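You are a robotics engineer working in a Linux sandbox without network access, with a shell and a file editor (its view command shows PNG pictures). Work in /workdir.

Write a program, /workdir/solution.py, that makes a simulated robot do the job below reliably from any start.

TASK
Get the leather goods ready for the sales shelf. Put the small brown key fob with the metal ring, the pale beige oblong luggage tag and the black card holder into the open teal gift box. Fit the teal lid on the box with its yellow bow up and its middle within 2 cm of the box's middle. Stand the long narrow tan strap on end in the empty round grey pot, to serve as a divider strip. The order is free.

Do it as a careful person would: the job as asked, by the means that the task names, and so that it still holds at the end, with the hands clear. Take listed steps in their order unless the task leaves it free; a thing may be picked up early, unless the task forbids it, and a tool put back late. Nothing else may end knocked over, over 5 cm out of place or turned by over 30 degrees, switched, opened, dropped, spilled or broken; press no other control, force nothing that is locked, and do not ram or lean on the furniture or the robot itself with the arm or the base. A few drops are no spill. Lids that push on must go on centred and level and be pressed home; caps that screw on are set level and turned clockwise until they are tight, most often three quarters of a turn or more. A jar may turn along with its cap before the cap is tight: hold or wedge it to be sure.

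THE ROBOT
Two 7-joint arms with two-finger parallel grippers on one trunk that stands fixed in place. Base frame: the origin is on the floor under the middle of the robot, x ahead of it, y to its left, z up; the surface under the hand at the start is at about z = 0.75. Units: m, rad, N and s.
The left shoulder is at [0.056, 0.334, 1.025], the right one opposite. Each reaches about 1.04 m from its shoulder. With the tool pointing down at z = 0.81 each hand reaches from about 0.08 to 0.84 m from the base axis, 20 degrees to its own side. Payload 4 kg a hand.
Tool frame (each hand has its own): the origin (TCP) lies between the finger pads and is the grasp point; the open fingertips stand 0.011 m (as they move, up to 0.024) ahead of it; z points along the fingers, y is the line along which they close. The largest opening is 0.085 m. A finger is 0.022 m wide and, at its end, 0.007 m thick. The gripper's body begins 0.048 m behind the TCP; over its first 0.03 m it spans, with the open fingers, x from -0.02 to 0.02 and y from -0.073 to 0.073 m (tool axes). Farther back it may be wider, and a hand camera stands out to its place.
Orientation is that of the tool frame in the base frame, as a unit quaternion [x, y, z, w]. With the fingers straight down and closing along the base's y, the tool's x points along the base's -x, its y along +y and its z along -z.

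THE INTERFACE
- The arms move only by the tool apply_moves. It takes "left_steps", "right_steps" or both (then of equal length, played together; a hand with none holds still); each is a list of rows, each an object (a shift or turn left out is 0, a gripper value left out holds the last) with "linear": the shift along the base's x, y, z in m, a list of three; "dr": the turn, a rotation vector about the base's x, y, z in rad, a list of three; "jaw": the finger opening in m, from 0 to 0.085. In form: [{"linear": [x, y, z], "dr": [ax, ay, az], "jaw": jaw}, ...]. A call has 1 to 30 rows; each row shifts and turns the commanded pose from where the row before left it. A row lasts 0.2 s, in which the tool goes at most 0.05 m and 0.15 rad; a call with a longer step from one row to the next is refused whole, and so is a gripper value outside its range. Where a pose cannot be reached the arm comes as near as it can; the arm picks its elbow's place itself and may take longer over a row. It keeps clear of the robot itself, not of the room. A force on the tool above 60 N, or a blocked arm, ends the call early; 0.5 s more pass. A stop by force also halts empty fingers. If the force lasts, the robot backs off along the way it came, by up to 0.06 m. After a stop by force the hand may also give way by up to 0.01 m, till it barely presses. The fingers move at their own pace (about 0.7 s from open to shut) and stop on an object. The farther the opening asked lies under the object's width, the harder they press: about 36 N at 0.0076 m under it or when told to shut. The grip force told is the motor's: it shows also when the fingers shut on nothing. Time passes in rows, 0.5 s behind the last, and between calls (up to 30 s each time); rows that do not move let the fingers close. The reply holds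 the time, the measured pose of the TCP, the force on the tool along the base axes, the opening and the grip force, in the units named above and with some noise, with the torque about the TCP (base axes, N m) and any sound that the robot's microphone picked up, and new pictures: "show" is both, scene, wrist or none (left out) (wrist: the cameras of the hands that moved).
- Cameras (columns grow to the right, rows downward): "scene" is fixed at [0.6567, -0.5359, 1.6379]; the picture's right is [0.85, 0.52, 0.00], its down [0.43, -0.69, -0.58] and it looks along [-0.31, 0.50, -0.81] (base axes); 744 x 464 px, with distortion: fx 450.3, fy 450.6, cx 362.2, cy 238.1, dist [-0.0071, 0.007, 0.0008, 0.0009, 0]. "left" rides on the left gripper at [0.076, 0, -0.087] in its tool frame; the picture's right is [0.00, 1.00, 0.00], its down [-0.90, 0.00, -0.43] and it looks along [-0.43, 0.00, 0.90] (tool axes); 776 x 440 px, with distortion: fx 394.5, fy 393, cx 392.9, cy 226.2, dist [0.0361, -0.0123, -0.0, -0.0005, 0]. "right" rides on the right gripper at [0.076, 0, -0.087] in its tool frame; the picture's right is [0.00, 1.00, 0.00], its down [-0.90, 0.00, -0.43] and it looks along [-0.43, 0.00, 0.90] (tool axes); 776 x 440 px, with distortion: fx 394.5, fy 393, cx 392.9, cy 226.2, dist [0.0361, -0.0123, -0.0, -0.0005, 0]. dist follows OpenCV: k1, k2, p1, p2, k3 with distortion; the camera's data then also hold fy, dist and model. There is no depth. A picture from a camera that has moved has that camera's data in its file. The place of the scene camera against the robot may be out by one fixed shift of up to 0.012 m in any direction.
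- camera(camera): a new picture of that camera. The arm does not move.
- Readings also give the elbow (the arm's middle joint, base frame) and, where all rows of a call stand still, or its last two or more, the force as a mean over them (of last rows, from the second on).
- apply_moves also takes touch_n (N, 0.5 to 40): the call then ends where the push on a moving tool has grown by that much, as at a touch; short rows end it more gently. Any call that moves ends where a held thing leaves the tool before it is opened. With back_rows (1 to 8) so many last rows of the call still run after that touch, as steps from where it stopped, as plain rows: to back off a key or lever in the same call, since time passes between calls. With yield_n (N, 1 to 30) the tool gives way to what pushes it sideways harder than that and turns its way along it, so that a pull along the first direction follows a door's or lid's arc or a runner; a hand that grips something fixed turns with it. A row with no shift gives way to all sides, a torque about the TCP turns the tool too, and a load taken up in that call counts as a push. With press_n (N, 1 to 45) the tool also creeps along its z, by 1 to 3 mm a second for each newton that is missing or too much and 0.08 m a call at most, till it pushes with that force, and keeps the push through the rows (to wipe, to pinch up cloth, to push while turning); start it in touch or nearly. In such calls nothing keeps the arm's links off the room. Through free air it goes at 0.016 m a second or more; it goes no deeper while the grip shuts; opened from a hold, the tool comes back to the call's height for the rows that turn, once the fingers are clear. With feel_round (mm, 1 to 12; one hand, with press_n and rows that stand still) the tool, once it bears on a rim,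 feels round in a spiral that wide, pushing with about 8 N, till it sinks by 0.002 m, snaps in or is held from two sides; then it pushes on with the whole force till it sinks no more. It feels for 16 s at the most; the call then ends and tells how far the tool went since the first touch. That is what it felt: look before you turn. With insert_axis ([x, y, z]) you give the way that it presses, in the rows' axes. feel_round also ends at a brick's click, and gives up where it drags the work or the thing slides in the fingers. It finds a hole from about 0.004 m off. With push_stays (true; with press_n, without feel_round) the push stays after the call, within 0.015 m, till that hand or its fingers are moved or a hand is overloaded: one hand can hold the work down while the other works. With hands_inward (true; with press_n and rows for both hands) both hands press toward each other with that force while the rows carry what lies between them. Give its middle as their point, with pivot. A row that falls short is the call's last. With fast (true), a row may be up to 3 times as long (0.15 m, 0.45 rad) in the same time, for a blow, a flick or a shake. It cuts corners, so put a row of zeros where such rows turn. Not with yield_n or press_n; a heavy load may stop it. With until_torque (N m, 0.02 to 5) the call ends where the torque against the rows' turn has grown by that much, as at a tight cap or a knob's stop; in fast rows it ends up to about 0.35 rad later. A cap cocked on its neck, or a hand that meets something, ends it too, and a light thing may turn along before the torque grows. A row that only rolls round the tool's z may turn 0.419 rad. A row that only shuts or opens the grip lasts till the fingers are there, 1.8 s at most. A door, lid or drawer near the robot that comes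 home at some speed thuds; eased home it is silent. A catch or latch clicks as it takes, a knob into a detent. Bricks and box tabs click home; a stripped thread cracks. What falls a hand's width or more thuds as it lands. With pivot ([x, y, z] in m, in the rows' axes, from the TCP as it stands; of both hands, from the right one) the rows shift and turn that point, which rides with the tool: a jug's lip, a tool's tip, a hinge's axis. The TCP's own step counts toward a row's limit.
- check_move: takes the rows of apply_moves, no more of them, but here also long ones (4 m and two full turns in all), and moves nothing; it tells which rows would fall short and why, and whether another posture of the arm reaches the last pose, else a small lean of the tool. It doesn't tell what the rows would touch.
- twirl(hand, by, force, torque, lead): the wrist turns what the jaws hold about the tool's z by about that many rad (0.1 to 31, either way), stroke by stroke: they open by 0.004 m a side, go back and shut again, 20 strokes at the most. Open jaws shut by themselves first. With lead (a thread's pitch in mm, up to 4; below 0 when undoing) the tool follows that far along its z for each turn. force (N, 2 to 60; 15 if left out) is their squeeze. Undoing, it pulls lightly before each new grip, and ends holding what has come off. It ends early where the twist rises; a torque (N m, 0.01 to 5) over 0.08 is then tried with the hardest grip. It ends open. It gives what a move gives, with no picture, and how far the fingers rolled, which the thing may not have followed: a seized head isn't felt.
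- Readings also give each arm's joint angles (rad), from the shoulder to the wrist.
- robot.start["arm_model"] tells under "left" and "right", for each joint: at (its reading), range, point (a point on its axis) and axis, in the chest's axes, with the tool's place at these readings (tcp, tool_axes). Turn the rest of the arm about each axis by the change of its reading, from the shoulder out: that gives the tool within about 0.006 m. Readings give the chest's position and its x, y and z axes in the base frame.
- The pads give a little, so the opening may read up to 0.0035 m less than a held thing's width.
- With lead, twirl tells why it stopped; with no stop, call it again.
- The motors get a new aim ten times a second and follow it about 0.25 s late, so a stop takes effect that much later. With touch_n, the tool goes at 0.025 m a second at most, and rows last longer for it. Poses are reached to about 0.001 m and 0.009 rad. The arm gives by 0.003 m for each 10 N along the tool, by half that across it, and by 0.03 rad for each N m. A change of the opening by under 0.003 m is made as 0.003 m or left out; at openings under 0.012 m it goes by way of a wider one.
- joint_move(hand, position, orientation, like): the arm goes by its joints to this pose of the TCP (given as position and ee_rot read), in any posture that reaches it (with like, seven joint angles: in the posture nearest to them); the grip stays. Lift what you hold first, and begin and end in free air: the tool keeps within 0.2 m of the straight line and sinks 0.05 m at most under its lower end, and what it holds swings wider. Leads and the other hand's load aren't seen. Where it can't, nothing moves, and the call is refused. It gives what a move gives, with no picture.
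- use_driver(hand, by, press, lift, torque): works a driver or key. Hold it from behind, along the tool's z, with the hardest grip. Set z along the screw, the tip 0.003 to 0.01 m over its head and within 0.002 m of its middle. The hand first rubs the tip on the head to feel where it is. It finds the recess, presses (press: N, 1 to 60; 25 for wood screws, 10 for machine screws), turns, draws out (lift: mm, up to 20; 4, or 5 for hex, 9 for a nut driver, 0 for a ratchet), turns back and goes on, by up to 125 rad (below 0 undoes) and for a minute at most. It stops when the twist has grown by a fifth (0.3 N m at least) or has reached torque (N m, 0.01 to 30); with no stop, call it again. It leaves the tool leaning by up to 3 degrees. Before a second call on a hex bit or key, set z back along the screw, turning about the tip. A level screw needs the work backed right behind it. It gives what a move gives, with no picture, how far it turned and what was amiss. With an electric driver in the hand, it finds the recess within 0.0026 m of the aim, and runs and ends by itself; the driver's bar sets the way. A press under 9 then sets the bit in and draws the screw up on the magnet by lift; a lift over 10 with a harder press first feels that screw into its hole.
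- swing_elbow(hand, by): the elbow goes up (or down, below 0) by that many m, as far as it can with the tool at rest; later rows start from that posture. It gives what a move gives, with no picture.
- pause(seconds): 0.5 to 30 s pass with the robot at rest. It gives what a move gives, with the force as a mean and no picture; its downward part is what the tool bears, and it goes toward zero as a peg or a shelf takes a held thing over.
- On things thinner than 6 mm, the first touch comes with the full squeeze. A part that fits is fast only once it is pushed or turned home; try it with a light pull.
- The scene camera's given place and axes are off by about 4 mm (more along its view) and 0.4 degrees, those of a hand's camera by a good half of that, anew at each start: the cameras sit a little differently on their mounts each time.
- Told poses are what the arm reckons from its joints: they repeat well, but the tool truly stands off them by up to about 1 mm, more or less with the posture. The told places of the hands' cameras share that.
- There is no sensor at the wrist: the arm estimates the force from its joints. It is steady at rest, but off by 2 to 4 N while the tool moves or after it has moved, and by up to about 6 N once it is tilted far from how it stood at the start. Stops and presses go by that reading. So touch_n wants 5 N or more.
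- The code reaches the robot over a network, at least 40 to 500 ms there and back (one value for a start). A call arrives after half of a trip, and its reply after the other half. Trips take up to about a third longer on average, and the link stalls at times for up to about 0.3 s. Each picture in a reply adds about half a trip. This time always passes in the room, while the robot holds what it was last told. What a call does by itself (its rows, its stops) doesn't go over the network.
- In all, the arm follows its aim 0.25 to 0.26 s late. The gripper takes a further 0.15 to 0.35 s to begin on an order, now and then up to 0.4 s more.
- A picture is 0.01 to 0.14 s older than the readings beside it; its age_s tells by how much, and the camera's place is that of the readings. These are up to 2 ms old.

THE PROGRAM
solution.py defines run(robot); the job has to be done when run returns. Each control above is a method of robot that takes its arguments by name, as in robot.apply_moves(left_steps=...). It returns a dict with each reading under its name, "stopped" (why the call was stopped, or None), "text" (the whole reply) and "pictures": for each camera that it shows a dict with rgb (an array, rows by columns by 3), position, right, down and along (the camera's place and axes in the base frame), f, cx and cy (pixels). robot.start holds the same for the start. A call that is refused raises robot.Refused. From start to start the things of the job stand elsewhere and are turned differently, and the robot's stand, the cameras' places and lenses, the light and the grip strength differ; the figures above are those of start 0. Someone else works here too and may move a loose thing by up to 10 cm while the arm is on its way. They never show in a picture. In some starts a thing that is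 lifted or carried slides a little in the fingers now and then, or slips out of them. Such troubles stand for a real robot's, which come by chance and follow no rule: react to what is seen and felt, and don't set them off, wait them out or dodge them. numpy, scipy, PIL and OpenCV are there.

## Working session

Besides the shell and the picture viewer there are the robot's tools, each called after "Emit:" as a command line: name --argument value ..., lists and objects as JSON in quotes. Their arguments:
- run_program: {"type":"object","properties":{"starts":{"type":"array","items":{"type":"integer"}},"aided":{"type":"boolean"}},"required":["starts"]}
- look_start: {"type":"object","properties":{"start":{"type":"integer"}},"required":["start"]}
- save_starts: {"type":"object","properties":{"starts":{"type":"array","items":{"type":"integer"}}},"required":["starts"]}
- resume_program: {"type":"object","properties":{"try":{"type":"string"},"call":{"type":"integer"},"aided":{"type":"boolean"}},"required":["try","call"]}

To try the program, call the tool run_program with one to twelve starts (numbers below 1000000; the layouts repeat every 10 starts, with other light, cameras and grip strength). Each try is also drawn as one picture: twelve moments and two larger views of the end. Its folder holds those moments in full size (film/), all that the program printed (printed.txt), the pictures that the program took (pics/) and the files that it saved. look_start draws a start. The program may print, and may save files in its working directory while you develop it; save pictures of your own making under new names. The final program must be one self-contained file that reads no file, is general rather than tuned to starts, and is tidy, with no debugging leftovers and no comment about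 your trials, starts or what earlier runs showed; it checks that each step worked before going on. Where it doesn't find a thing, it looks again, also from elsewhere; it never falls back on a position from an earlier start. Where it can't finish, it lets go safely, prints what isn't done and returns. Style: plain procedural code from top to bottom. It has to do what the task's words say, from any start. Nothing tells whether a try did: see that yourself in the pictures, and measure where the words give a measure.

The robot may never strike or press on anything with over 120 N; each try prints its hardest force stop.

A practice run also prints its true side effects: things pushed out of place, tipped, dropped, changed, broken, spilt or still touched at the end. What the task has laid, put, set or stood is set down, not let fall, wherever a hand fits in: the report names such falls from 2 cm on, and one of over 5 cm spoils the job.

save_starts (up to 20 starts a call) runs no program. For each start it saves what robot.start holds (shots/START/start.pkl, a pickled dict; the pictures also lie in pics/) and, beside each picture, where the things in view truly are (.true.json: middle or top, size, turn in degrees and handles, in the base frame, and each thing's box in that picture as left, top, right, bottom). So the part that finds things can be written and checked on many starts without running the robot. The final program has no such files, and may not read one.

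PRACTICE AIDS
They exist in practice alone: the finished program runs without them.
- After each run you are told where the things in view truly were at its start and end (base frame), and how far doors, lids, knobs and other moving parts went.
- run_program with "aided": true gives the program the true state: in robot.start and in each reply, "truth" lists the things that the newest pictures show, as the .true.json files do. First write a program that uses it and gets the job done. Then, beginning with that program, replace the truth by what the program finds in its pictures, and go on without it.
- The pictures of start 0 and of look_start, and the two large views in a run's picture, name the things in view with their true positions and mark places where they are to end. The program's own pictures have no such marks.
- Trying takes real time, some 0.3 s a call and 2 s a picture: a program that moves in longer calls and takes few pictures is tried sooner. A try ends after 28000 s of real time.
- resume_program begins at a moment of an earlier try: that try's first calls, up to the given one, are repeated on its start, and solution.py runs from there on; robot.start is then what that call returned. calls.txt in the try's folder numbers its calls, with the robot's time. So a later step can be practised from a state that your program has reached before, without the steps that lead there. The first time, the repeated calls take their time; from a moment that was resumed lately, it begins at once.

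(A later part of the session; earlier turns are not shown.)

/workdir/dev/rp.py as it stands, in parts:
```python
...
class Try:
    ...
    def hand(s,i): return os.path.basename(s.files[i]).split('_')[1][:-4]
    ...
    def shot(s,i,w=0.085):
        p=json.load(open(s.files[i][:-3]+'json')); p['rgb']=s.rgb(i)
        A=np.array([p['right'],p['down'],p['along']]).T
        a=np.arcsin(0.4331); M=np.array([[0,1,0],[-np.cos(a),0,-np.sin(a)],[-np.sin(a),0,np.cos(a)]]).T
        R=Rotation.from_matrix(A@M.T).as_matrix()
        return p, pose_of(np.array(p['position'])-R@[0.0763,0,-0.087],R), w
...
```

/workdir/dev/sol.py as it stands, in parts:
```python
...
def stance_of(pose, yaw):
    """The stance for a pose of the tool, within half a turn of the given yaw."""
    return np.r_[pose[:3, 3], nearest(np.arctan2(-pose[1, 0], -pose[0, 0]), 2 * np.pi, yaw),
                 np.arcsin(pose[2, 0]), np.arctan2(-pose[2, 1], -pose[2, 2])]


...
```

View /workdir/view/s.png

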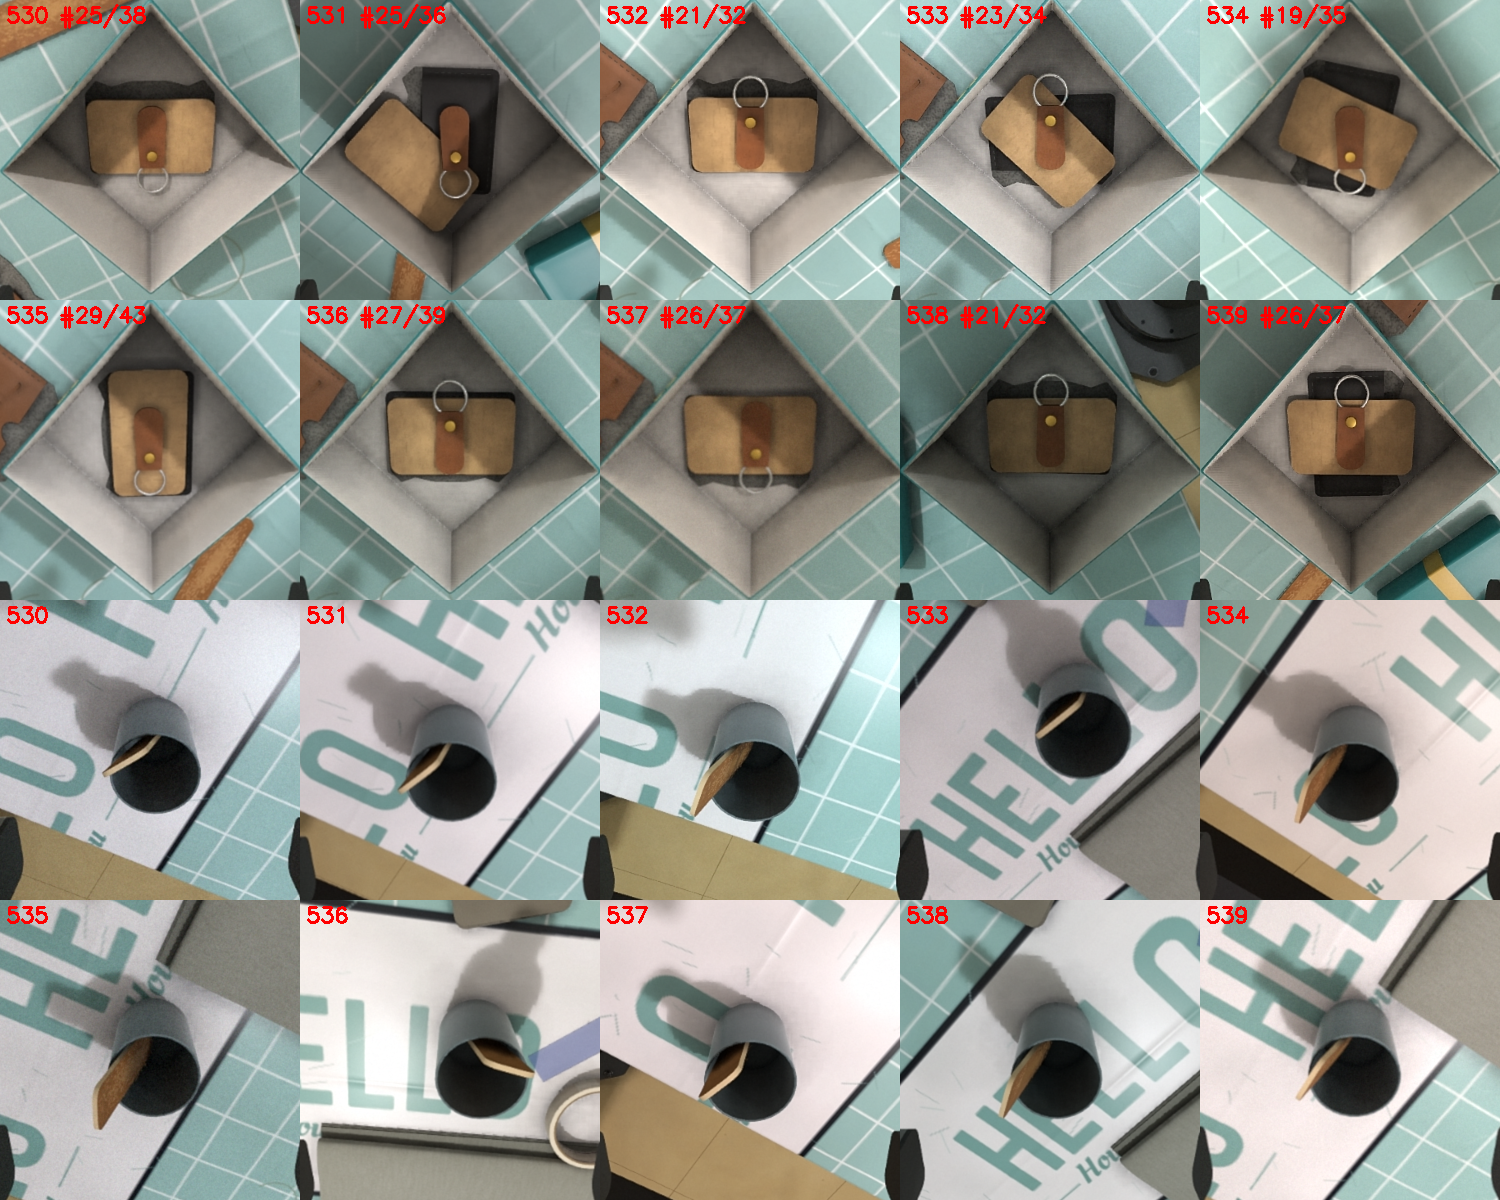

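```bash
cd /workdir && ls runs/044_start531; cat runs/044_start531/printed.txt; head -c 2500 runs/044_start531/calls.txt; echo; cat > dev/seq.py <<'E'
import sys
from rp import *
for n in range(530,540):
    t=Try(f'044_start{n}')
    out=[]
    for i in range(10,len(t.files)):
        p,pose,_=t.shot(i)
        s=stance_of(pose,0)
        out.append(f"{i}{t.hand(i)[0]}:"+",".join(f"{v:.2f}" for v in np.array(s).ravel()[:3]))
    print(n,' '.join(out))
E
cd dev && python seq.py
```

```text
calls.txt
film
film.png
pics
printed.txt
solution.py
The goods are in the closed box and the strap stands in the pot.
1 1.6 s apply_moves
2 2.7 s pause
3 2.9 s camera
4 4.1 s pause
5 4.3 s camera
6 6.1 s apply_moves
7 7.3 s pause
8 7.4 s camera
9 8.6 s pause
10 8.8 s camera
11 14.1 s apply_moves
12 15.2 s pause
13 15.6 s camera
14 16.8 s pause
15 16.9 s camera
16 18.4 s apply_moves
17 19.6 s pause
18 19.7 s camera
19 20.9 s pause
20 21.1 s camera
21 26.4 s apply_moves
22 27.5 s pause
23 27.7 s camera
24 28.9 s pause
25 29.0 s camera
26 31.7 s apply_moves
27 43.5 s joint_move
28 45.0 s apply_moves
29 46.1 s pause
30 46.3 s camera
31 49.1 s check_move
32 51.0 s apply_moves
33 57.3 s apply_moves
34 59.7 s apply_moves
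35 60.6 s apply_moves
36 63.2 s apply_moves
37 65.5 s apply_moves
38 67.1 s apply_moves
39 67.3 s check_move
40 70.9 s apply_moves
41 72.1 s pause
42 72.2 s camera
43 72.7 s check_move
44 73.7 s apply_moves
45 80.4 s apply_moves
46 81.2 s apply_moves
47 83.9 s apply_moves
48 85.0 s pause
49 85.2 s camera
50 86.1 s apply_moves
51 87.9 s apply_moves
52 88.5 s check_move
53 93.8 s apply_moves
54 94.9 s pause
55 95.1 s camera
56 96.0 s apply_moves
57 97.2 s pause
58 98.0 s apply_moves
59 102.5 s apply_moves
60 105.7 s apply_moves
61 107.3 s apply_moves
62 109.5 s apply_moves
63 110.9 s apply_moves
64 112.0 s pause
65 112.2 s camera
66 117.1 s apply_moves
67 118.9 s apply_moves
68 120.1 s pause
69 120.2 s camera
70 122.7 s check_move
71 125.6 s apply_moves
72 132.0 s apply_moves
73 134.3 s apply_moves
74 135.2 s apply_moves
75 138.8 s apply_moves
76 141.1 s apply_moves
77 143.3 s apply_moves
78 143.5 s check_move
79 145.3 s apply_moves
80 146.4 s pause
81 146.6 s camera
82 147.1 s check_move
83 148.2 s apply_moves
84 154.8 s apply_moves
85 155.6 s apply_moves
86 158.5 s apply_moves
87 159.7 s pause
88 159.8 s camera
89 160.8 s apply_moves
90 162.4 s apply_moves
91 162.9 s check_move
92 167.8 s apply_moves
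93 169.4 s apply_moves
94 170.8 s apply_moves
95 172.6 s apply_moves
96 173.7 s pause
97 173.9 s camera
98 177.9 s apply_moves
99 178.0 s check_move
100 180.3 s apply_moves
101 181.4 s pause
102 181.6 s camera
103 181.9 s check_move
104 183.4 s apply_moves
105 189.9 s apply_moves
106 192.4 s apply_moves
107 193.6 s pause
108 193.7 s camera
109 196.0 s apply_moves
110 198.3 s apply_moves
111 198.4 s check_move
112 205.1 s apply_moves
113 205.9 s apply_moves
114 207.1 s pause
115 207.4 s camera
116 214.3 s apply_moves
117 215.2 s apply_moves
118 215.3 s check_move
119 221.9 s apply_moves
120 223.0 s apply_moves
121 224.1 s pause
122 224.3 s camera
123 224.9 s check_mo
530 10l:0.47,0.37,0.99 11l:0.47,0.37,0.77 12l:0.48,0.11,0.88 13l:0.48,0.11,0.99 14l:0.45,-0.12,0.99 15l:0.45,-0.12,0.76 16l:0.45,-0.12,0.99 17r:0.41,-0.04,0.99 18l:0.43,-0.08,0.99 19l:0.43,-0.08,0.76 20l:0.48,0.11,0.88 21l:0.48,0.11,0.99 22l:0.57,0.25,0.99 23l:0.57,0.25,0.77 24l:0.48,0.11,0.89 25l:0.48,0.11,0.99 26r:0.65,-0.11,0.99 27r:0.65,-0.11,0.80 28r:0.49,0.10,0.99 29r:0.48,0.11,0.99 30r:0.49,-0.36,0.99 31r:0.51,-0.00,0.99 32r:0.49,-0.36,0.99 33r:0.51,-0.02,0.99 34r:0.55,-0.02,0.77 35r:0.49,-0.36,0.87 36r:0.49,-0.36,0.87 37r:0.54,-0.33,0.99
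531 10l:0.35,0.37,0.99 11l:0.39,0.41,0.99 12l:0.38,0.40,0.77 13l:0.52,0.08,0.88 14l:0.52,0.08,0.99 15r:0.50,-0.26,0.99 16r:0.55,-0.31,0.99 17r:0.55,-0.30,0.76 18r:0.52,0.08,0.99 19l:0.39,0.29,0.99 20l:0.38,0.29,0.77 21l:0.38,0.29,0.99 22l:0.37,0.19,0.99 23l:0.37,0.19,0.77 24l:0.52,0.08,0.89 25l:0.52,0.08,0.99 26r:0.55,-0.13,0.99 27r:0.55,-0.13,0.80 28r:0.52,0.07,0.99 29r:0.52,0.08,0.99 30r:0.44,-0.33,0.99 31r:0.38,-0.00,0.99 32r:0.34,-0.03,0.77 33r:0.44,-0.33,0.87 34r:0.44,-0.33,0.87 35r:0.48,-0.31,0.99
532 10l:0.52,0.24,0.99 11l:0.52,0.25,0.77 12l:0.59,0.10,0.89 13l:0.59,0.10,0.99 14l:0.44,-0.13,0.99 15l:0.44,-0.14,0.77 16l:0.59,0.10,0.88 17l:0.59,0.10,0.99 18l:0.38,0.36,0.99 19l:0.38,0.36,0.77 20l:0.59,0.10,0.89 21l:0.59,0.10,0.99 22r:0.61,-0.14,0.99 23r:0.61,-0.14,0.80 24r:0.57,0.09,0.99 25r:0.57,0.09,0.99 26r:0.46,-0.39,0.99 27r:0.40,0.03,0.99 28r:0.41,0.07,0.77 29r:0.46,-0.38,0.87 30r:0.46,-0.38,0.87 31r:0.50,-0.37,0.99
533 10l:0.42,0.27,0.99 11l:0.42,0.27,0.77 12l:0.54,0.15,0.88 13l:0.54,0.15,0.99 14r:0.37,-0.37,0.99 15r:0.37,-0.37,0.77 16r:0.58,-0.19,0.99 17r:0.55,-0.21,0.99 18r:0.55,-0.21,0.77 19r:0.53,0.14,0.99 20l:0.36,0.42,0.99 21l:0.36,0.42,0.77 22l:0.54,0.15,0.89 23l:0.54,0.15,0.99 24l:0.45,-0.08,0.99 25l:0.45,-0.08,0.80 26l:0.54,0.16,0.99 27l:0.54,0.15,0.99 28r:0.70,-0.20,0.99 29r:0.35,-0.03,0.99 30r:0.37,0.02,0.77 31r:0.70,-0.20,0.87 32r:0.70,-0.20,0.87 33r:0.70,-0.18,0.99
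534 10l:0.35,0.18,0.99 11l:0.35,0.18,0.77 12l:0.40,-0.03,0.99 13r:0.52,-0.14,0.99 14r:0.52,-0.14,0.76 15r:0.40,-0.03,0.99 16l:0.43,0.29,0.99 17l:0.43,0.29,0.77 18l:0.40,-0.03,0.89 19l:0.40,-0.03,0.99 20r:0.51,-0.30,0.99 21r:0.51,-0.30,0.80 22r:0.39,-0.03,0.99 23r:0.40,-0.03,0.99 24r:0.38,-0.28,0.99 25r:0.31,-0.16,0.99 26r:0.27,-0.15,0.77 27r:0.38,-0.28,0.99 28r:0.31,-0.16,0.99 29r:0.38,-0.28,0.99 30r:0.31,-0.21,0.99 31r:0.27,-0.20,0.77 32r:0.38,-0.28,0.86 33r:0.38,-0.28,0.86 34r:0.42,-0.25,0.99
535 10l:0.42,0.34,0.99 11l:0.42,0.34,0.77 12l:0.54,0.10,0.88 13l:0.54,0.10,0.99 14r:0.45,-0.38,0.99 15r:0.42,-0.39,0.99 16r:0.42,-0.39,0.76 17r:0.42,-0.39,0.99 18r:0.35,-0.42,0.99 19r:0.35,-0.42,0.76 20r:0.54,0.10,0.88 21r:0.54,0.10,0.99 22l:0.53,0.43,0.99 23l:0.53,0.43,0.99 24l:0.53,0.43,0.78 25l:0.53,0.44,0.99 26l:0.51,0.44,0.99 27l:0.52,0.44,0.77 28l:0.54,0.10,0.89 29l:0.54,0.10,0.99 30r:0.43,-0.22,0.99 31r:0.43,-0.22,0.80 32r:0.53,0.10,0.99 33r:0.54,0.10,0.99 34r:0.54,-0.37,0.99 35l:0.41,0.16,0.99 36l:0.39,0.20,0.77 37r:0.54,-0.37,0.99 38r:0.42,-0.12,0.99 39r:0.40,-0.08,0.77 40r:0.54,-0.36,0.87 41r:0.54,-0.36,0.87 42r:0.58,-0.34,0.99
536 10l:0.38,0.16,0.99 11l:0.38,0.16,0.77 12l:0.54,0.10,0.88 13l:0.54,0.10,0.99 14r:0.43,-0.36,0.99 15r:0.42,-0.36,0.77 16r:0.54,0.10,0.99 17l:0.48,0.10,0.99 18l:0.54,0.10,0.99 19l:0.43,0.11,0.99 20l:0.38,0.11,0.99 21l:0.39,0.11,0.76 22l:0.54,0.10,0.88 23l:0.54,0.10,0.99 24l:0.45,0.44,0.99 25l:0.45,0.44,0.77 26l:0.54,0.10,0.89 27l:0.54,0.10,0.99 28r:0.53,-0.12,0.99 29r:0.53,-0.12,0.80 30r:0.53,0.10,0.99 31r:0.54,0.10,0.99 32r:0.71,-0.23,0.99 33r:0.37,-0.12,0.99 34r:0.41,-0.11,0.77 35r:0.73,-0.23,0.87 36r:0.73,-0.23,0.87 37r:0.71,-0.21,0.99 38r:0.70,-0.19,0.99
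537 10l:0.42,0.38,0.99 11l:0.42,0.38,0.77 12l:0.43,0.15,0.99 13l:0.43,0.18,0.77 14l:0.59,0.10,0.88 15l:0.59,0.10,0.99 16r:0.57,-0.40,0.99 17r:0.58,-0.40,0.77 18r:0.57,-0.37,0.99 19r:0.58,-0.41,0.99 20r:0.58,-0.41,0.77 21r:0.59,0.10,0.88 22r:0.57,0.09,0.99 23l:0.59,0.23,0.99 24l:0.59,0.23,0.77 25l:0.59,0.10,0.90 26l:0.59,0.10,0.98 27r:0.68,-0.24,0.99 28r:0.69,-0.24,0.80 29r:0.57,0.09,0.99 30r:0.57,0.09,0.99 31r:0.43,-0.32,0.99 32r:0.43,-0.05,0.99 33r:0.43,-0.10,0.77 34r:0.43,-0.31,0.87 35r:0.43,-0.31,0.87 36r:0.47,-0.29,0.99
538 10l:0.33,0.27,0.99 11l:0.34,0.27,0.77 12l:0.33,0.05,0.89 13l:0.33,0.05,0.99 14r:0.48,-0.31,0.99 15r:0.48,-0.31,0.76 16r:0.33,0.05,0.88 17r:0.33,0.05,0.99 18l:0.45,0.39,0.99 19l:0.45,0.39,0.77 20l:0.33,0.05,0.89 21l:0.33,0.05,0.99 22r:0.52,-0.01,0.99 23r:0.52,-0.01,0.80 24r:0.33,0.04,0.99 25r:0.33,0.05,0.99 26r:0.60,-0.22,0.99 27r:0.32,-0.15,0.99 28r:0.37,-0.16,0.77 29r:0.59,-0.22,0.87 30r:0.59,-0.22,0.87 31r:0.63,-0.19,0.99
539 10l:0.40,0.18,0.99 11l:0.40,0.18,0.77 12l:0.40,0.18,0.99 13l:0.41,0.21,0.99 14l:0.41,0.21,0.77 15l:0.59,0.15,0.89 16l:0.59,0.15,0.99 17r:0.39,-0.38,0.99 18r:0.39,-0.37,0.76 19l:0.44,-0.20,0.99 20l:0.44,-0.20,0.77 21l:0.59,0.15,0.88 22l:0.59,0.15,0.99 23l:0.39,0.30,0.99 24l:0.38,0.30,0.77 25l:0.59,0.15,0.89 26l:0.59,0.15,0.99 27l:0.56,-0.06,0.99 28l:0.56,-0.06,0.80 29l:0.59,0.16,0.99 30l:0.59,0.15,0.99 31r:0.60,-0.30,0.99 32r:0.44,0.07,0.99 33r:0.39,0.07,0.77 34r:0.60,-0.30,0.87 35r:0.60,-0.30,0.87 36r:0.64,-0.27,0.99
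```

```bash
cd /workdir && grep -n "^def " solution.py | wc -l; sed -n '/^def pack/,$p' solution.py | head -420
```

```text
139
def pack(job, name):
    hand = take(job, name, 'box')
    if hand and bring(job, hand, box_entries(job, hand)) is not None:
        lay_in_box(job, hand)


def lid_stance(job, hand, z, offset=(0, 0)):
    """The stance that holds the lid level and square over the box, with its lower edge at the height z."""
    box, tool = job['where']['box'], np.linalg.inv(job['loads'][hand]['held'])
    middle, yaw = np.r_[carry(box, [*offset, 0])[:2], z], placing_yaw(job, hand, box[:3, 3])
    stances = [stance_of(flat_pose(middle, yaw_of(box) + quarter * np.pi / 2) @ tool, yaw) for quarter in range(4)]
    return min(stances, key=lambda stance: abs(stance[3] - yaw))


def lid_lookout(job, hand):
    """The stance from which the camera sees the box's rim under the held lid."""
    stance = lid_stance(job, hand, RIM + 0.09)
    return drawn_in(hand, shifted(stance, heading(stance[3]) * 0.012))


def fit_lid(job, hand):
    """Lower the held lid over the rim and press it home. Where it catches on the rim, lift it and aim anew;
    if that doesn't help, put it back and look at the box again."""
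    for offset in ((0, 0), (0, 0), (0, 0), (0.001, 0.001), (-0.001, -0.001), (0.001, -0.001), (-0.001, 0.001)):
        if hand not in job['loads'] or not look_past_load(job, hand, lid_lookout(job, hand)):
            continue
        stance = lid_stance(job, hand, RIM + 0.004, offset)
        seat = stance[2] - 0.004 - LID_DEPTH
        if move(job, hand, shifted(stance, 0.025 * UP)) and home_in(job, hand, stance, 0.005, 6):
            move(job, hand, at_height(stance, seat - 0.006), step=0.002, touch=5)
        if job['reading']['stopped'] and tool_pose(job, hand)[2, 3] < seat + LID_DEPTH / 2:
            move(job, hand, shifted(job['aim'][hand], -0.004 * UP), step=0.002)
            move(job, hand, shifted(job['aim'][hand], 0.004 * UP), step=0.002)
            let_go(job, hand, GRIPS['lid']['open'])
    if hand in job['loads']:
        put_back(job, hand)
        search(job, 'box')


def lid_is_on(job, name):
    """Whether the lid sits level on the box, all the way down."""
    hand = hand_at(job, 'box')
    if name not in job['where'] or (look_over(job, hand, name, job['aim'][hand][3]) is None and not search(job, name)):
        return False
    lid = job['where'][name]
    return abs(lid[2, 3] - RIM + LID_DEPTH) < 0.005 and lid[2, 2] > np.cos(0.06)


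def close_box(job, name):
    hand = take(job, name, 'box')
    if hand and bring(job, hand, [[lid_lookout(job, hand), lid_stance(job, hand, RIM - LID_DEPTH)]]) is not None:
        fit_lid(job, hand)


def lean_strap(job, hand, view):
    """If the view shows that the strap has swung upright in the fingers, ease it off the floor and lean it again."""
    seen, _, _ = fit_thing(view, 'strap', view['tool'] @ job['loads'][hand]['held'], GRIPPED, (0.02, 0.01, 0.005))
    if seen[2, 2] < 0.4 * LEAN:
        start = job['aim'][hand]
        turned = start - [0, 0, 0, 0, LEAN / 2, 0]
        end = shifted(turned, 0.02 * (stance_pose(start) - stance_pose(turned))[:3, 2] - 0.001 * UP)
        move(job, hand, shifted(start, 0.006 * UP), shifted(end, 0.006 * UP), end, step=0.001)


def on_rim(job, yaw, lean):
    """The pose of the strap that stands in the pot and rests on its rim, leaning away from a hand with this yaw."""
    axes = turn(UP * (yaw + np.pi)) @ turn([0, lean - np.pi / 2, 0])
    rim = job['where']['pot'][:3, 3] - 0.027 * heading(yaw) + THINGS['pot']['height'] * UP
    return pose_of(rim - axes[:, 0] * ((THINGS['pot']['height'] - FLOOR) / np.cos(lean) - 0.065), axes)


def slump_yaw(job, view, yaw):
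    """If the view shows that the strap's foot has slid across the pot: the yaw of a hand that then faces it."""
    seen = np.median([fit_thing(view, 'strap', on_rim(job, yaw + twist, lean), LOOSE, (0.006, 0.003))[0]
                      for twist in (-0.2, 0, 0.2) for lean in (LEAN, SLUMP)], 0)
    facing = nearest(yaw_of(seen) + np.pi, 2 * np.pi, yaw)
    return facing if seen[2, 2] > np.sin(SLUMP - 0.08) and abs(facing - yaw) < 0.5 else None


def stand_up_again(job, hand, yaw):
    """Grip the slumped strap by its head and bring its foot back to the middle of the pot."""
    grip = stance_pose(touching(np.array([0.051, 0, -0.006]), (np.pi, -0.26, 0), 0.03))
    slumped, upright = (stance_of(on_rim(job, yaw, lean) @ grip, yaw) for lean in (SLUMP, LEAN))
    upright = shifted(upright, 0.002 * heading(yaw) + 0.001 * UP)
    path = [shifted(slumped, 0.005 * UP), shifted(upright, 0.004 * UP), upright]
    if in_reach(job, hand, [slumped, *path]) and move(job, hand, slumped, step=0.003):
        set_jaw(job, hand, 0.0)
        if holds(job, hand, 'strap'):
            move(job, hand, *path, step=0.003)


def release_strap(job, hand):
    """Open the fingers, and lift the hand clear once the strap stays standing."""
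    for _ in range(3):
        set_jaw(job, hand, 0.05)
        yaw = slump_yaw(job, look(job, hand), job['aim'][hand][3])
        if yaw is None:
            break
        stand_up_again(job, hand, yaw)
    let_go(job, hand, 0.05)


def set_in_pot(job, hand, stance):
    """Lower the upright strap to the stance; let go if it got there and the pot's dark inside shows round its foot."""
    if lower(job, hand, stance, 0) < 0.008:
        view = look(job, hand)
        if np.mean(light_at(view, carry(job['where']['pot'], patch(0.018, 0.018, FLOOR, 12, 12))) < -1.6) > 0.5:
            lean_strap(job, hand, view)
            release_strap(job, hand)
    rise(job, hand, TABLE + 0.26)


def strap_stands(job, name):
    """Whether the strap shows in the pot's dark mouth, seen from above."""
    pot, hand = job['where']['pot'], hand_at(job, 'pot')
    mouth = patch(0.03, 0.03, THINGS['pot']['height'], 31, 31)
    mouth = carry(pot, mouth[np.hypot(*mouth[:, :2].T) < 0.029])
    for yaw in wrist_yaw(hand, pot[:3, 3], np.array([2.6, 1.6, 0.6])):
        view = look_down(job, hand, pot[:3, 3] - 0.05 * heading(yaw), yaw)
        shown = mask_at(coloured(view, 'shaded tan'), project(view, mouth)).mean()
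        if shown > 0.02 and np.mean(light_at(view, mouth) < -1.3) > 0.15:
            return True
    return False


def stand_strap(job, name):
    hand = choose_hand(job, 'pot', name)
    if look_over(job, hand, 'pot', wrist_yaw(hand, job['where']['pot'][:3, 3], 1.2)) is None and not search(job, 'pot'):
        return
    hand = take(job, name, 'pot')
    stance = bring(job, hand, pot_entries(job, hand)) if hand else None
    if stance is not None:
        set_in_pot(job, hand, stance)


def achieve(job, name, target, step, check):
    """Repeat a step, as long as the thing and its target can be found, until the check shows it there. True if so."""
    job['failed'], job['stuck'], deadline = [], [], job['reading']['t'] + PATIENCE
    while job['reading']['t'] < deadline:
        if not all(thing in job['where'] or search(job, thing) for thing in (target, name)):
            break
        step(job, name)
        for hand in list(job['loads']):
            put_back(job, hand)
        if name in FACES:
            name = next((face for face in FACES if face in job['where']), name)
        if name in job['moved'] and near(job, name, target) and check(job, name):
            return True
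        if name not in job['where']:
            break
    return target in job['where'] and check(job, name)


def run(robot):
    job = {
        'robot': robot, 'reading': robot.start,
        'aim': {}, 'loads': {},                         # for each hand: its commanded stance and what it holds
        'mount': {}, 'mat': {},                         # for each camera: its offset and the tone of the mat
        'survey': [], 'surveyed': {}, 'table': False,   # the first views, the poses in them, the map of bare table
        'where': {}, 'moved': set(),                    # the things' poses, and those that a hand has gripped
        'failed': [], 'stuck': [], 'slid': []}          # failed grasps, hands that found no route, slides made
    undone = [*GOODS, 'lid', 'strap']
    for hand in SIDE:
        job['aim'][hand] = stance_of(tool_pose(job, hand), 0)
    try:
        survey(job)
        for name in GOODS:
            if achieve(job, name, 'box', pack, lies_in_box):
                undone.remove(name)
        if achieve(job, 'lid', 'box', close_box, lid_is_on):
            undone.remove('lid')
        if achieve(job, 'strap', 'pot', stand_strap, strap_stands):
            undone.remove('strap')
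    except robot.Refused as refusal:
        print('The robot refused a move:', refusal)
    for hand in list(job['loads']):
        put_back(job, hand)
    for hand in SIDE:
        rest(job, hand)
    if undone:
        print('Not in place:', ', '.join(undone))
    else:
        print('The goods are in the closed box and the strap stands in the pot.')
```

```bash
cd /workdir && sed -n '/^def bring/,/^def pack/p' solution.py; sed -n '/^def take/,/^def /p' solution.py; sed -n 28,90p runs/044_start534/calls.txt | tr '\n' ';'; cd dev; python rp.py 044_start534 11 12 14 15 26 28
```

```text
def bring(job, hand, endings):
    """Carry the load in one go, by the best route that is clear and in reach, to the last stance but one of an ending.
    Returns that ending's last stance if the hand got there."""
    start = job['aim'][hand]
    choices = [routes(job, hand, ending) for ending in endings if is_clear(job, hand, ending[:-1])]
    for choice in sorted(filter(None, choices), key=lambda choice: choice[0][0]):
        path = next((path for _, path in choice[:12] if is_clear(job, hand, path[:3])), None)
        if path is not None and in_reach(job, hand, path):
            lift = shifted(start, 0.007 * UP), shifted(start, 0.02 * UP)
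            return path[-1] if move(job, hand, *lift, *path[:-1]) else None
    job['failed'].append(start)
    job['stuck'].append(hand)
    return None


def hand_over(job, hand):
    """Carry the load to where the other hand can take it; that is then its place to be put back."""
    stance = midway_stance(job, hand)
    if bring(job, hand, [[shifted(stance, (RIM + 0.02 - TABLE) * UP), stance]]) is not None:
        job['loads'][hand]['from'] = stance


def let_go(job, hand, width):
    """Open the fingers so far and lift the hand clear. The load is noted as lying under the hand."""
    load = job['loads'].pop(hand)
    pose = tool_pose(job, hand) @ load['held']
    job['where'][load['name']] = flat_pose(np.r_[pose[:2, 3], TABLE], yaw_of(pose))
    set_jaw(job, hand, width)
    rise(job, hand)


def put_back(job, hand):
    """Set down what the hand still has where it was taken from."""
    load, height = job['loads'][hand], max(CLEAR, job['aim'][hand][2])
    for stance in (job['aim'][hand], load['from'], load['from']):
        if grips(job, hand) and np.linalg.norm(job['aim'][hand][:2] - load['from'][:2]) > 0.005:
            move(job, hand, at_height(stance, height))
            settle(job, hand)
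    if grips(job, hand):
        lower(job, hand, load['from'], 0.004)
    let_go(job, hand, min(0.085, opening(job, hand) + 0.012))


def look_past_load(job, hand, stance):
    """From the stance, measure how the load lies in the fingers and where the box stands. The load is put back if
    the box has gone, or if it is the lid and hangs askew. True if all is as expected."""
    load, before = job['loads'][hand], job['where']['box']
    if np.linalg.norm(job['aim'][hand] - stance) > 0.003:
        rise(job, hand, stance[2])
        move(job, hand, stance)
    view = look(job, hand)
    held = in_fingers(view, load['name'], load['held'])
    if not holds(job, hand, load['name']) or (held is None and load['name'] == 'lid'):
        put_back(job, hand)
        return False
    if held is not None:
        load['held'] = held
    view = hide(view, carry(view['tool'] @ load['held'], THINGS[load['name']]['body']), 3)
    pose, quality, visible = fit_thing(view, 'box', before)
    if quality > 0.35 and visible > 0.15:
        job['where']['box'] = pose
    elif not notice(job, view, 'box', 0.4):
        put_back(job, hand)
        search(job, 'box')
        return False
    return np.linalg.norm(job['where']['box'][:3, 3] - before[:3, 3]) < 0.01


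def home_in(job, hand, stance, step=0.04, touch=None):
    """Go to the stance and make up for what the arm is then off by. True if the hand got there."""
    if not move(job, hand, stance, step=step, touch=touch):
        return False
    settle(job, hand)
    return move(job, hand, stance)


def lay_in_box(job, hand):
    """Set the hand's load down on what is in the box."""
    name = job['loads'][hand]['name']
    for most in (0.012, 0.012, 0.012, 0.025, 0.04, 0.05):
        if hand in job['loads'] and look_past_load(job, hand, over_box(job, hand)):
            stance = shifted(box_entry(job, hand), 0.01 * UP)
            if home_in(job, hand, over_box(job, hand)) and lower(job, hand, stance, 0.014) < most:
                let_go(job, hand, GRIPS[name]['width'] + 0.007)


def hand_at(job, name):
    return min(SIDE, key=lambda hand: np.linalg.norm(job['aim'][hand][:2] - job['where'][name][:2, 3]))


def lies_in_box(job, name):
    """Whether the piece's colour shows in the box, seen from above."""
    hand = hand_at(job, 'box')
    view = look_over(job, hand, 'box', job['aim'][hand][3])
    if view is None and search(job, 'box'):
        view = look_over(job, hand, 'box', job['aim'][hand][3])
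    if view is None:
        return False
    if THINGS[name]['colour'] == 'black':
        return np.mean(light_at(view, carry(job['where']['box'], patch(0.058, 0.058, FLOOR, 40, 40))) < -1.15) > 0.15
    mouth = project(view, carry(job['where']['box'], patch(0.057, 0.057, RIM - TABLE, 50, 50)))
    return mask_at(coloured(view, THINGS[name]['colour']), mouth).mean() > 14 * np.prod(THINGS[name]['half'])


def pack(job, name):
def take(job, name, target):
    """Grip the thing where it lies. Returns the hand that has it, if that hand can bring it to the target."""
    before = job['where'][name][:3, 3]
    hand, stance = plan_grasp(job, name, target)
    view = look_over(job, hand, name, wrist_yaw(hand, before, 1) if stance is None else stance[3])
    found = (view is not None or search(job, name)) and name in job['where']
    if not found or np.linalg.norm(job['where'][name][:3, 3] - before) > 0.03:
        return None
    stance = choose_grasp(job, hand, name)
    if stance is None:
        if name != 'lid':
            make_room(job, hand, name)
    elif not close_on(job, hand, name, stance):
        job['failed'].append(stance)
    elif way_to(job, hand, target) > max(REACH, way_to(job, other(hand), target)):
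        hand_over(job, hand)
    else:
        return hand
    return None


def bring(job, hand, endings):
28 44.9 s check_move;29 47.1 s apply_moves;30 48.3 s pause;31 48.4 s camera;32 49.0 s check_move;33 50.1 s apply_moves;34 56.8 s apply_moves;35 57.6 s apply_moves;36 60.4 s apply_moves;37 61.5 s pause;38 61.7 s camera;39 62.7 s apply_moves;40 64.8 s apply_moves;41 65.3 s check_move;42 70.0 s apply_moves;43 71.8 s apply_moves;44 73.1 s apply_moves;45 74.5 s apply_moves;46 75.6 s pause;47 75.8 s camera;48 78.9 s apply_moves;49 79.0 s check_move;50 83.9 s apply_moves;51 85.0 s pause;52 85.2 s camera;53 85.9 s check_move;54 87.0 s apply_moves;55 93.7 s apply_moves;56 94.5 s apply_moves;57 97.2 s apply_moves;58 98.3 s pause;59 98.5 s camera;60 99.5 s apply_moves;61 101.7 s apply_moves;62 102.1 s check_move;63 106.1 s apply_moves;64 107.9 s apply_moves;65 109.4 s apply_moves;66 110.8 s apply_moves;67 112.0 s pause;68 112.1 s camera;69 117.2 s apply_moves;70 117.4 s check_move;71 119.0 s apply_moves;72 120.1 s pause;73 120.3 s camera;74 120.6 s check_move;75 121.7 s apply_moves;76 128.1 s apply_moves;77 130.6 s apply_moves;78 131.8 s pause;79 131.9 s camera;80 132.9 s apply_moves;81 134.8 s apply_moves;82 135.3 s check_move;83 140.8 s apply_moves;84 142.0 s pause;85 142.1 s camera;86 143.1 s apply_moves;87 144.3 s pause;88 145.2 s apply_moves;89 149.6 s apply_moves;90 152.3 s apply_moves;11 left [0.3475 0.1841 0.7671 0.293  0.0065 0.0363]
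12 left [ 0.4006 -0.0286  0.9894  1.0029  0.0008  0.001 ]
14 right [ 0.522  -0.1445  0.765   2.2712  0.0029 -0.0008]
15 right [ 0.4023 -0.0276  0.9897  2.2039  0.0018  0.0013]
26 right [ 0.2656 -0.1455  0.7736 -0.2677 -0.252   0.    ]
28 right [ 0.3102 -0.1591  0.9886 -0.2636  0.0086  0.0005]
```

View /workdir/view/s.png

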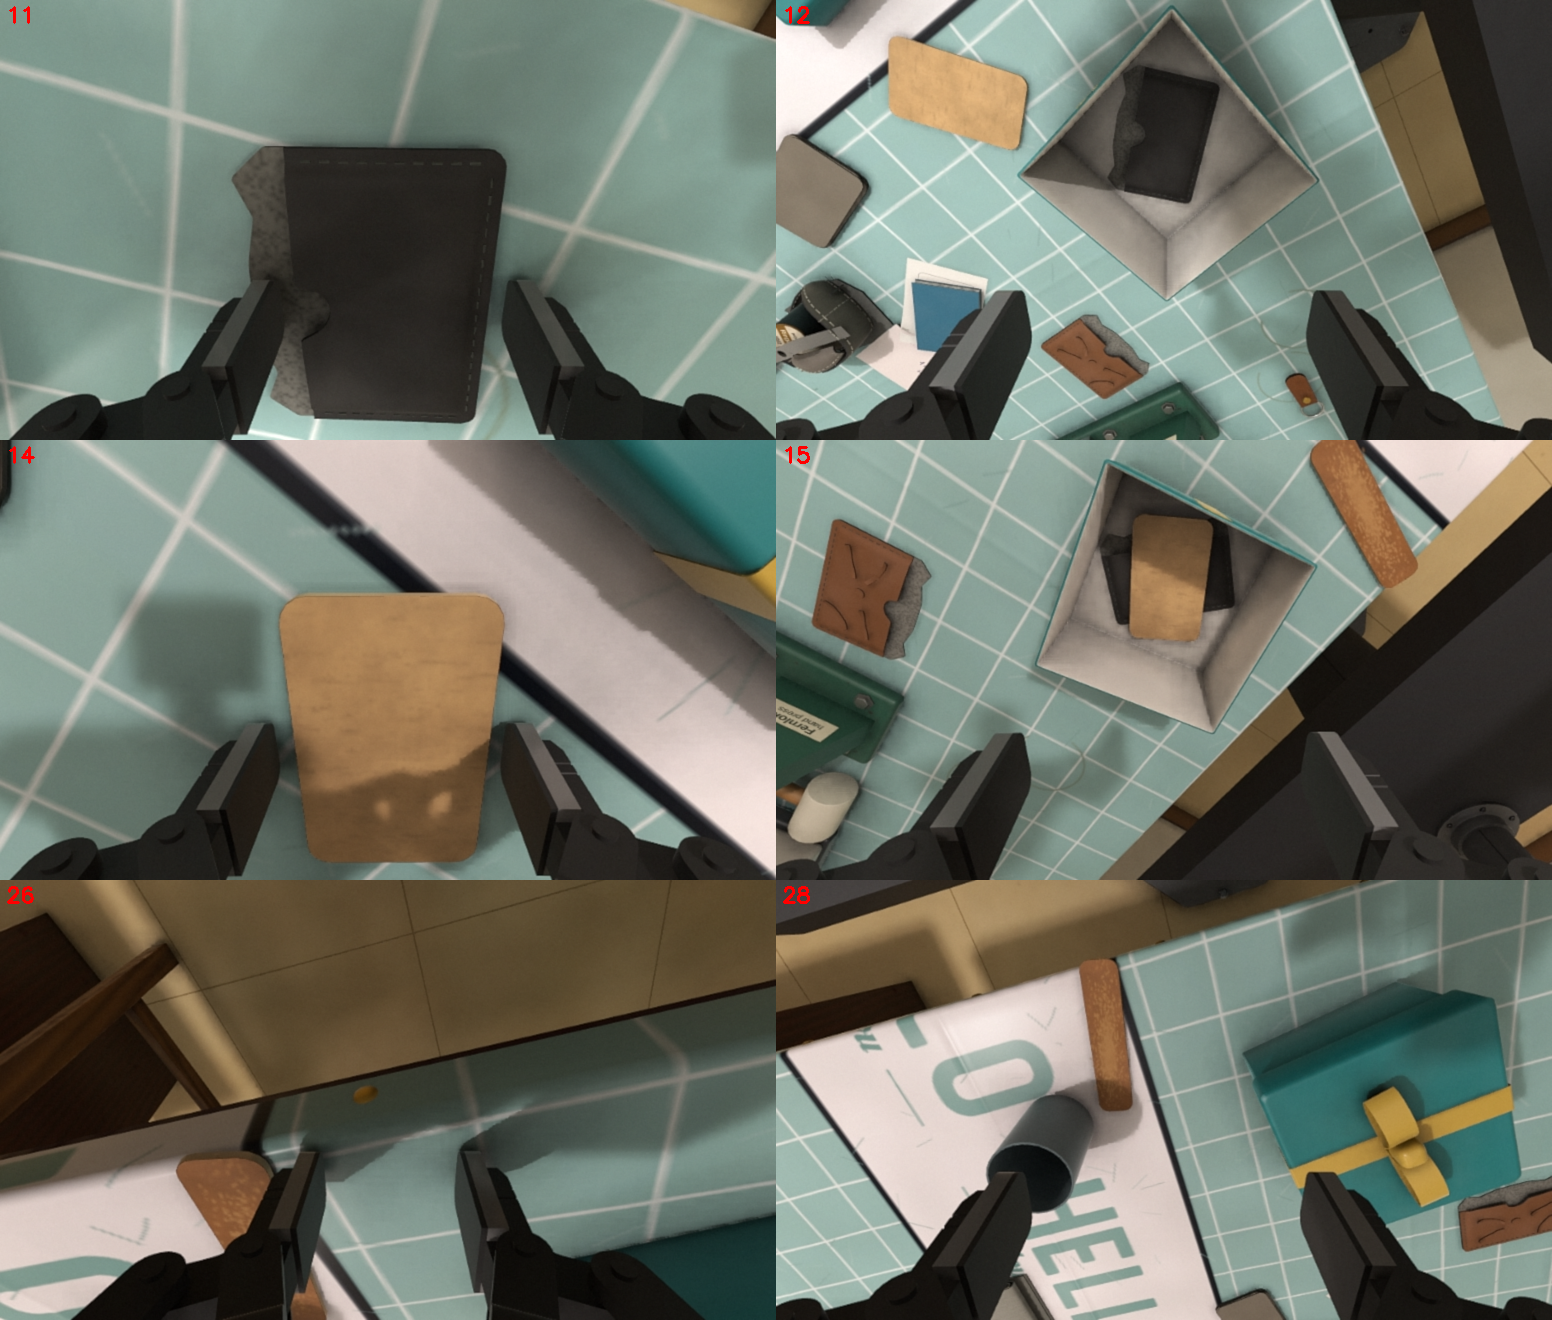

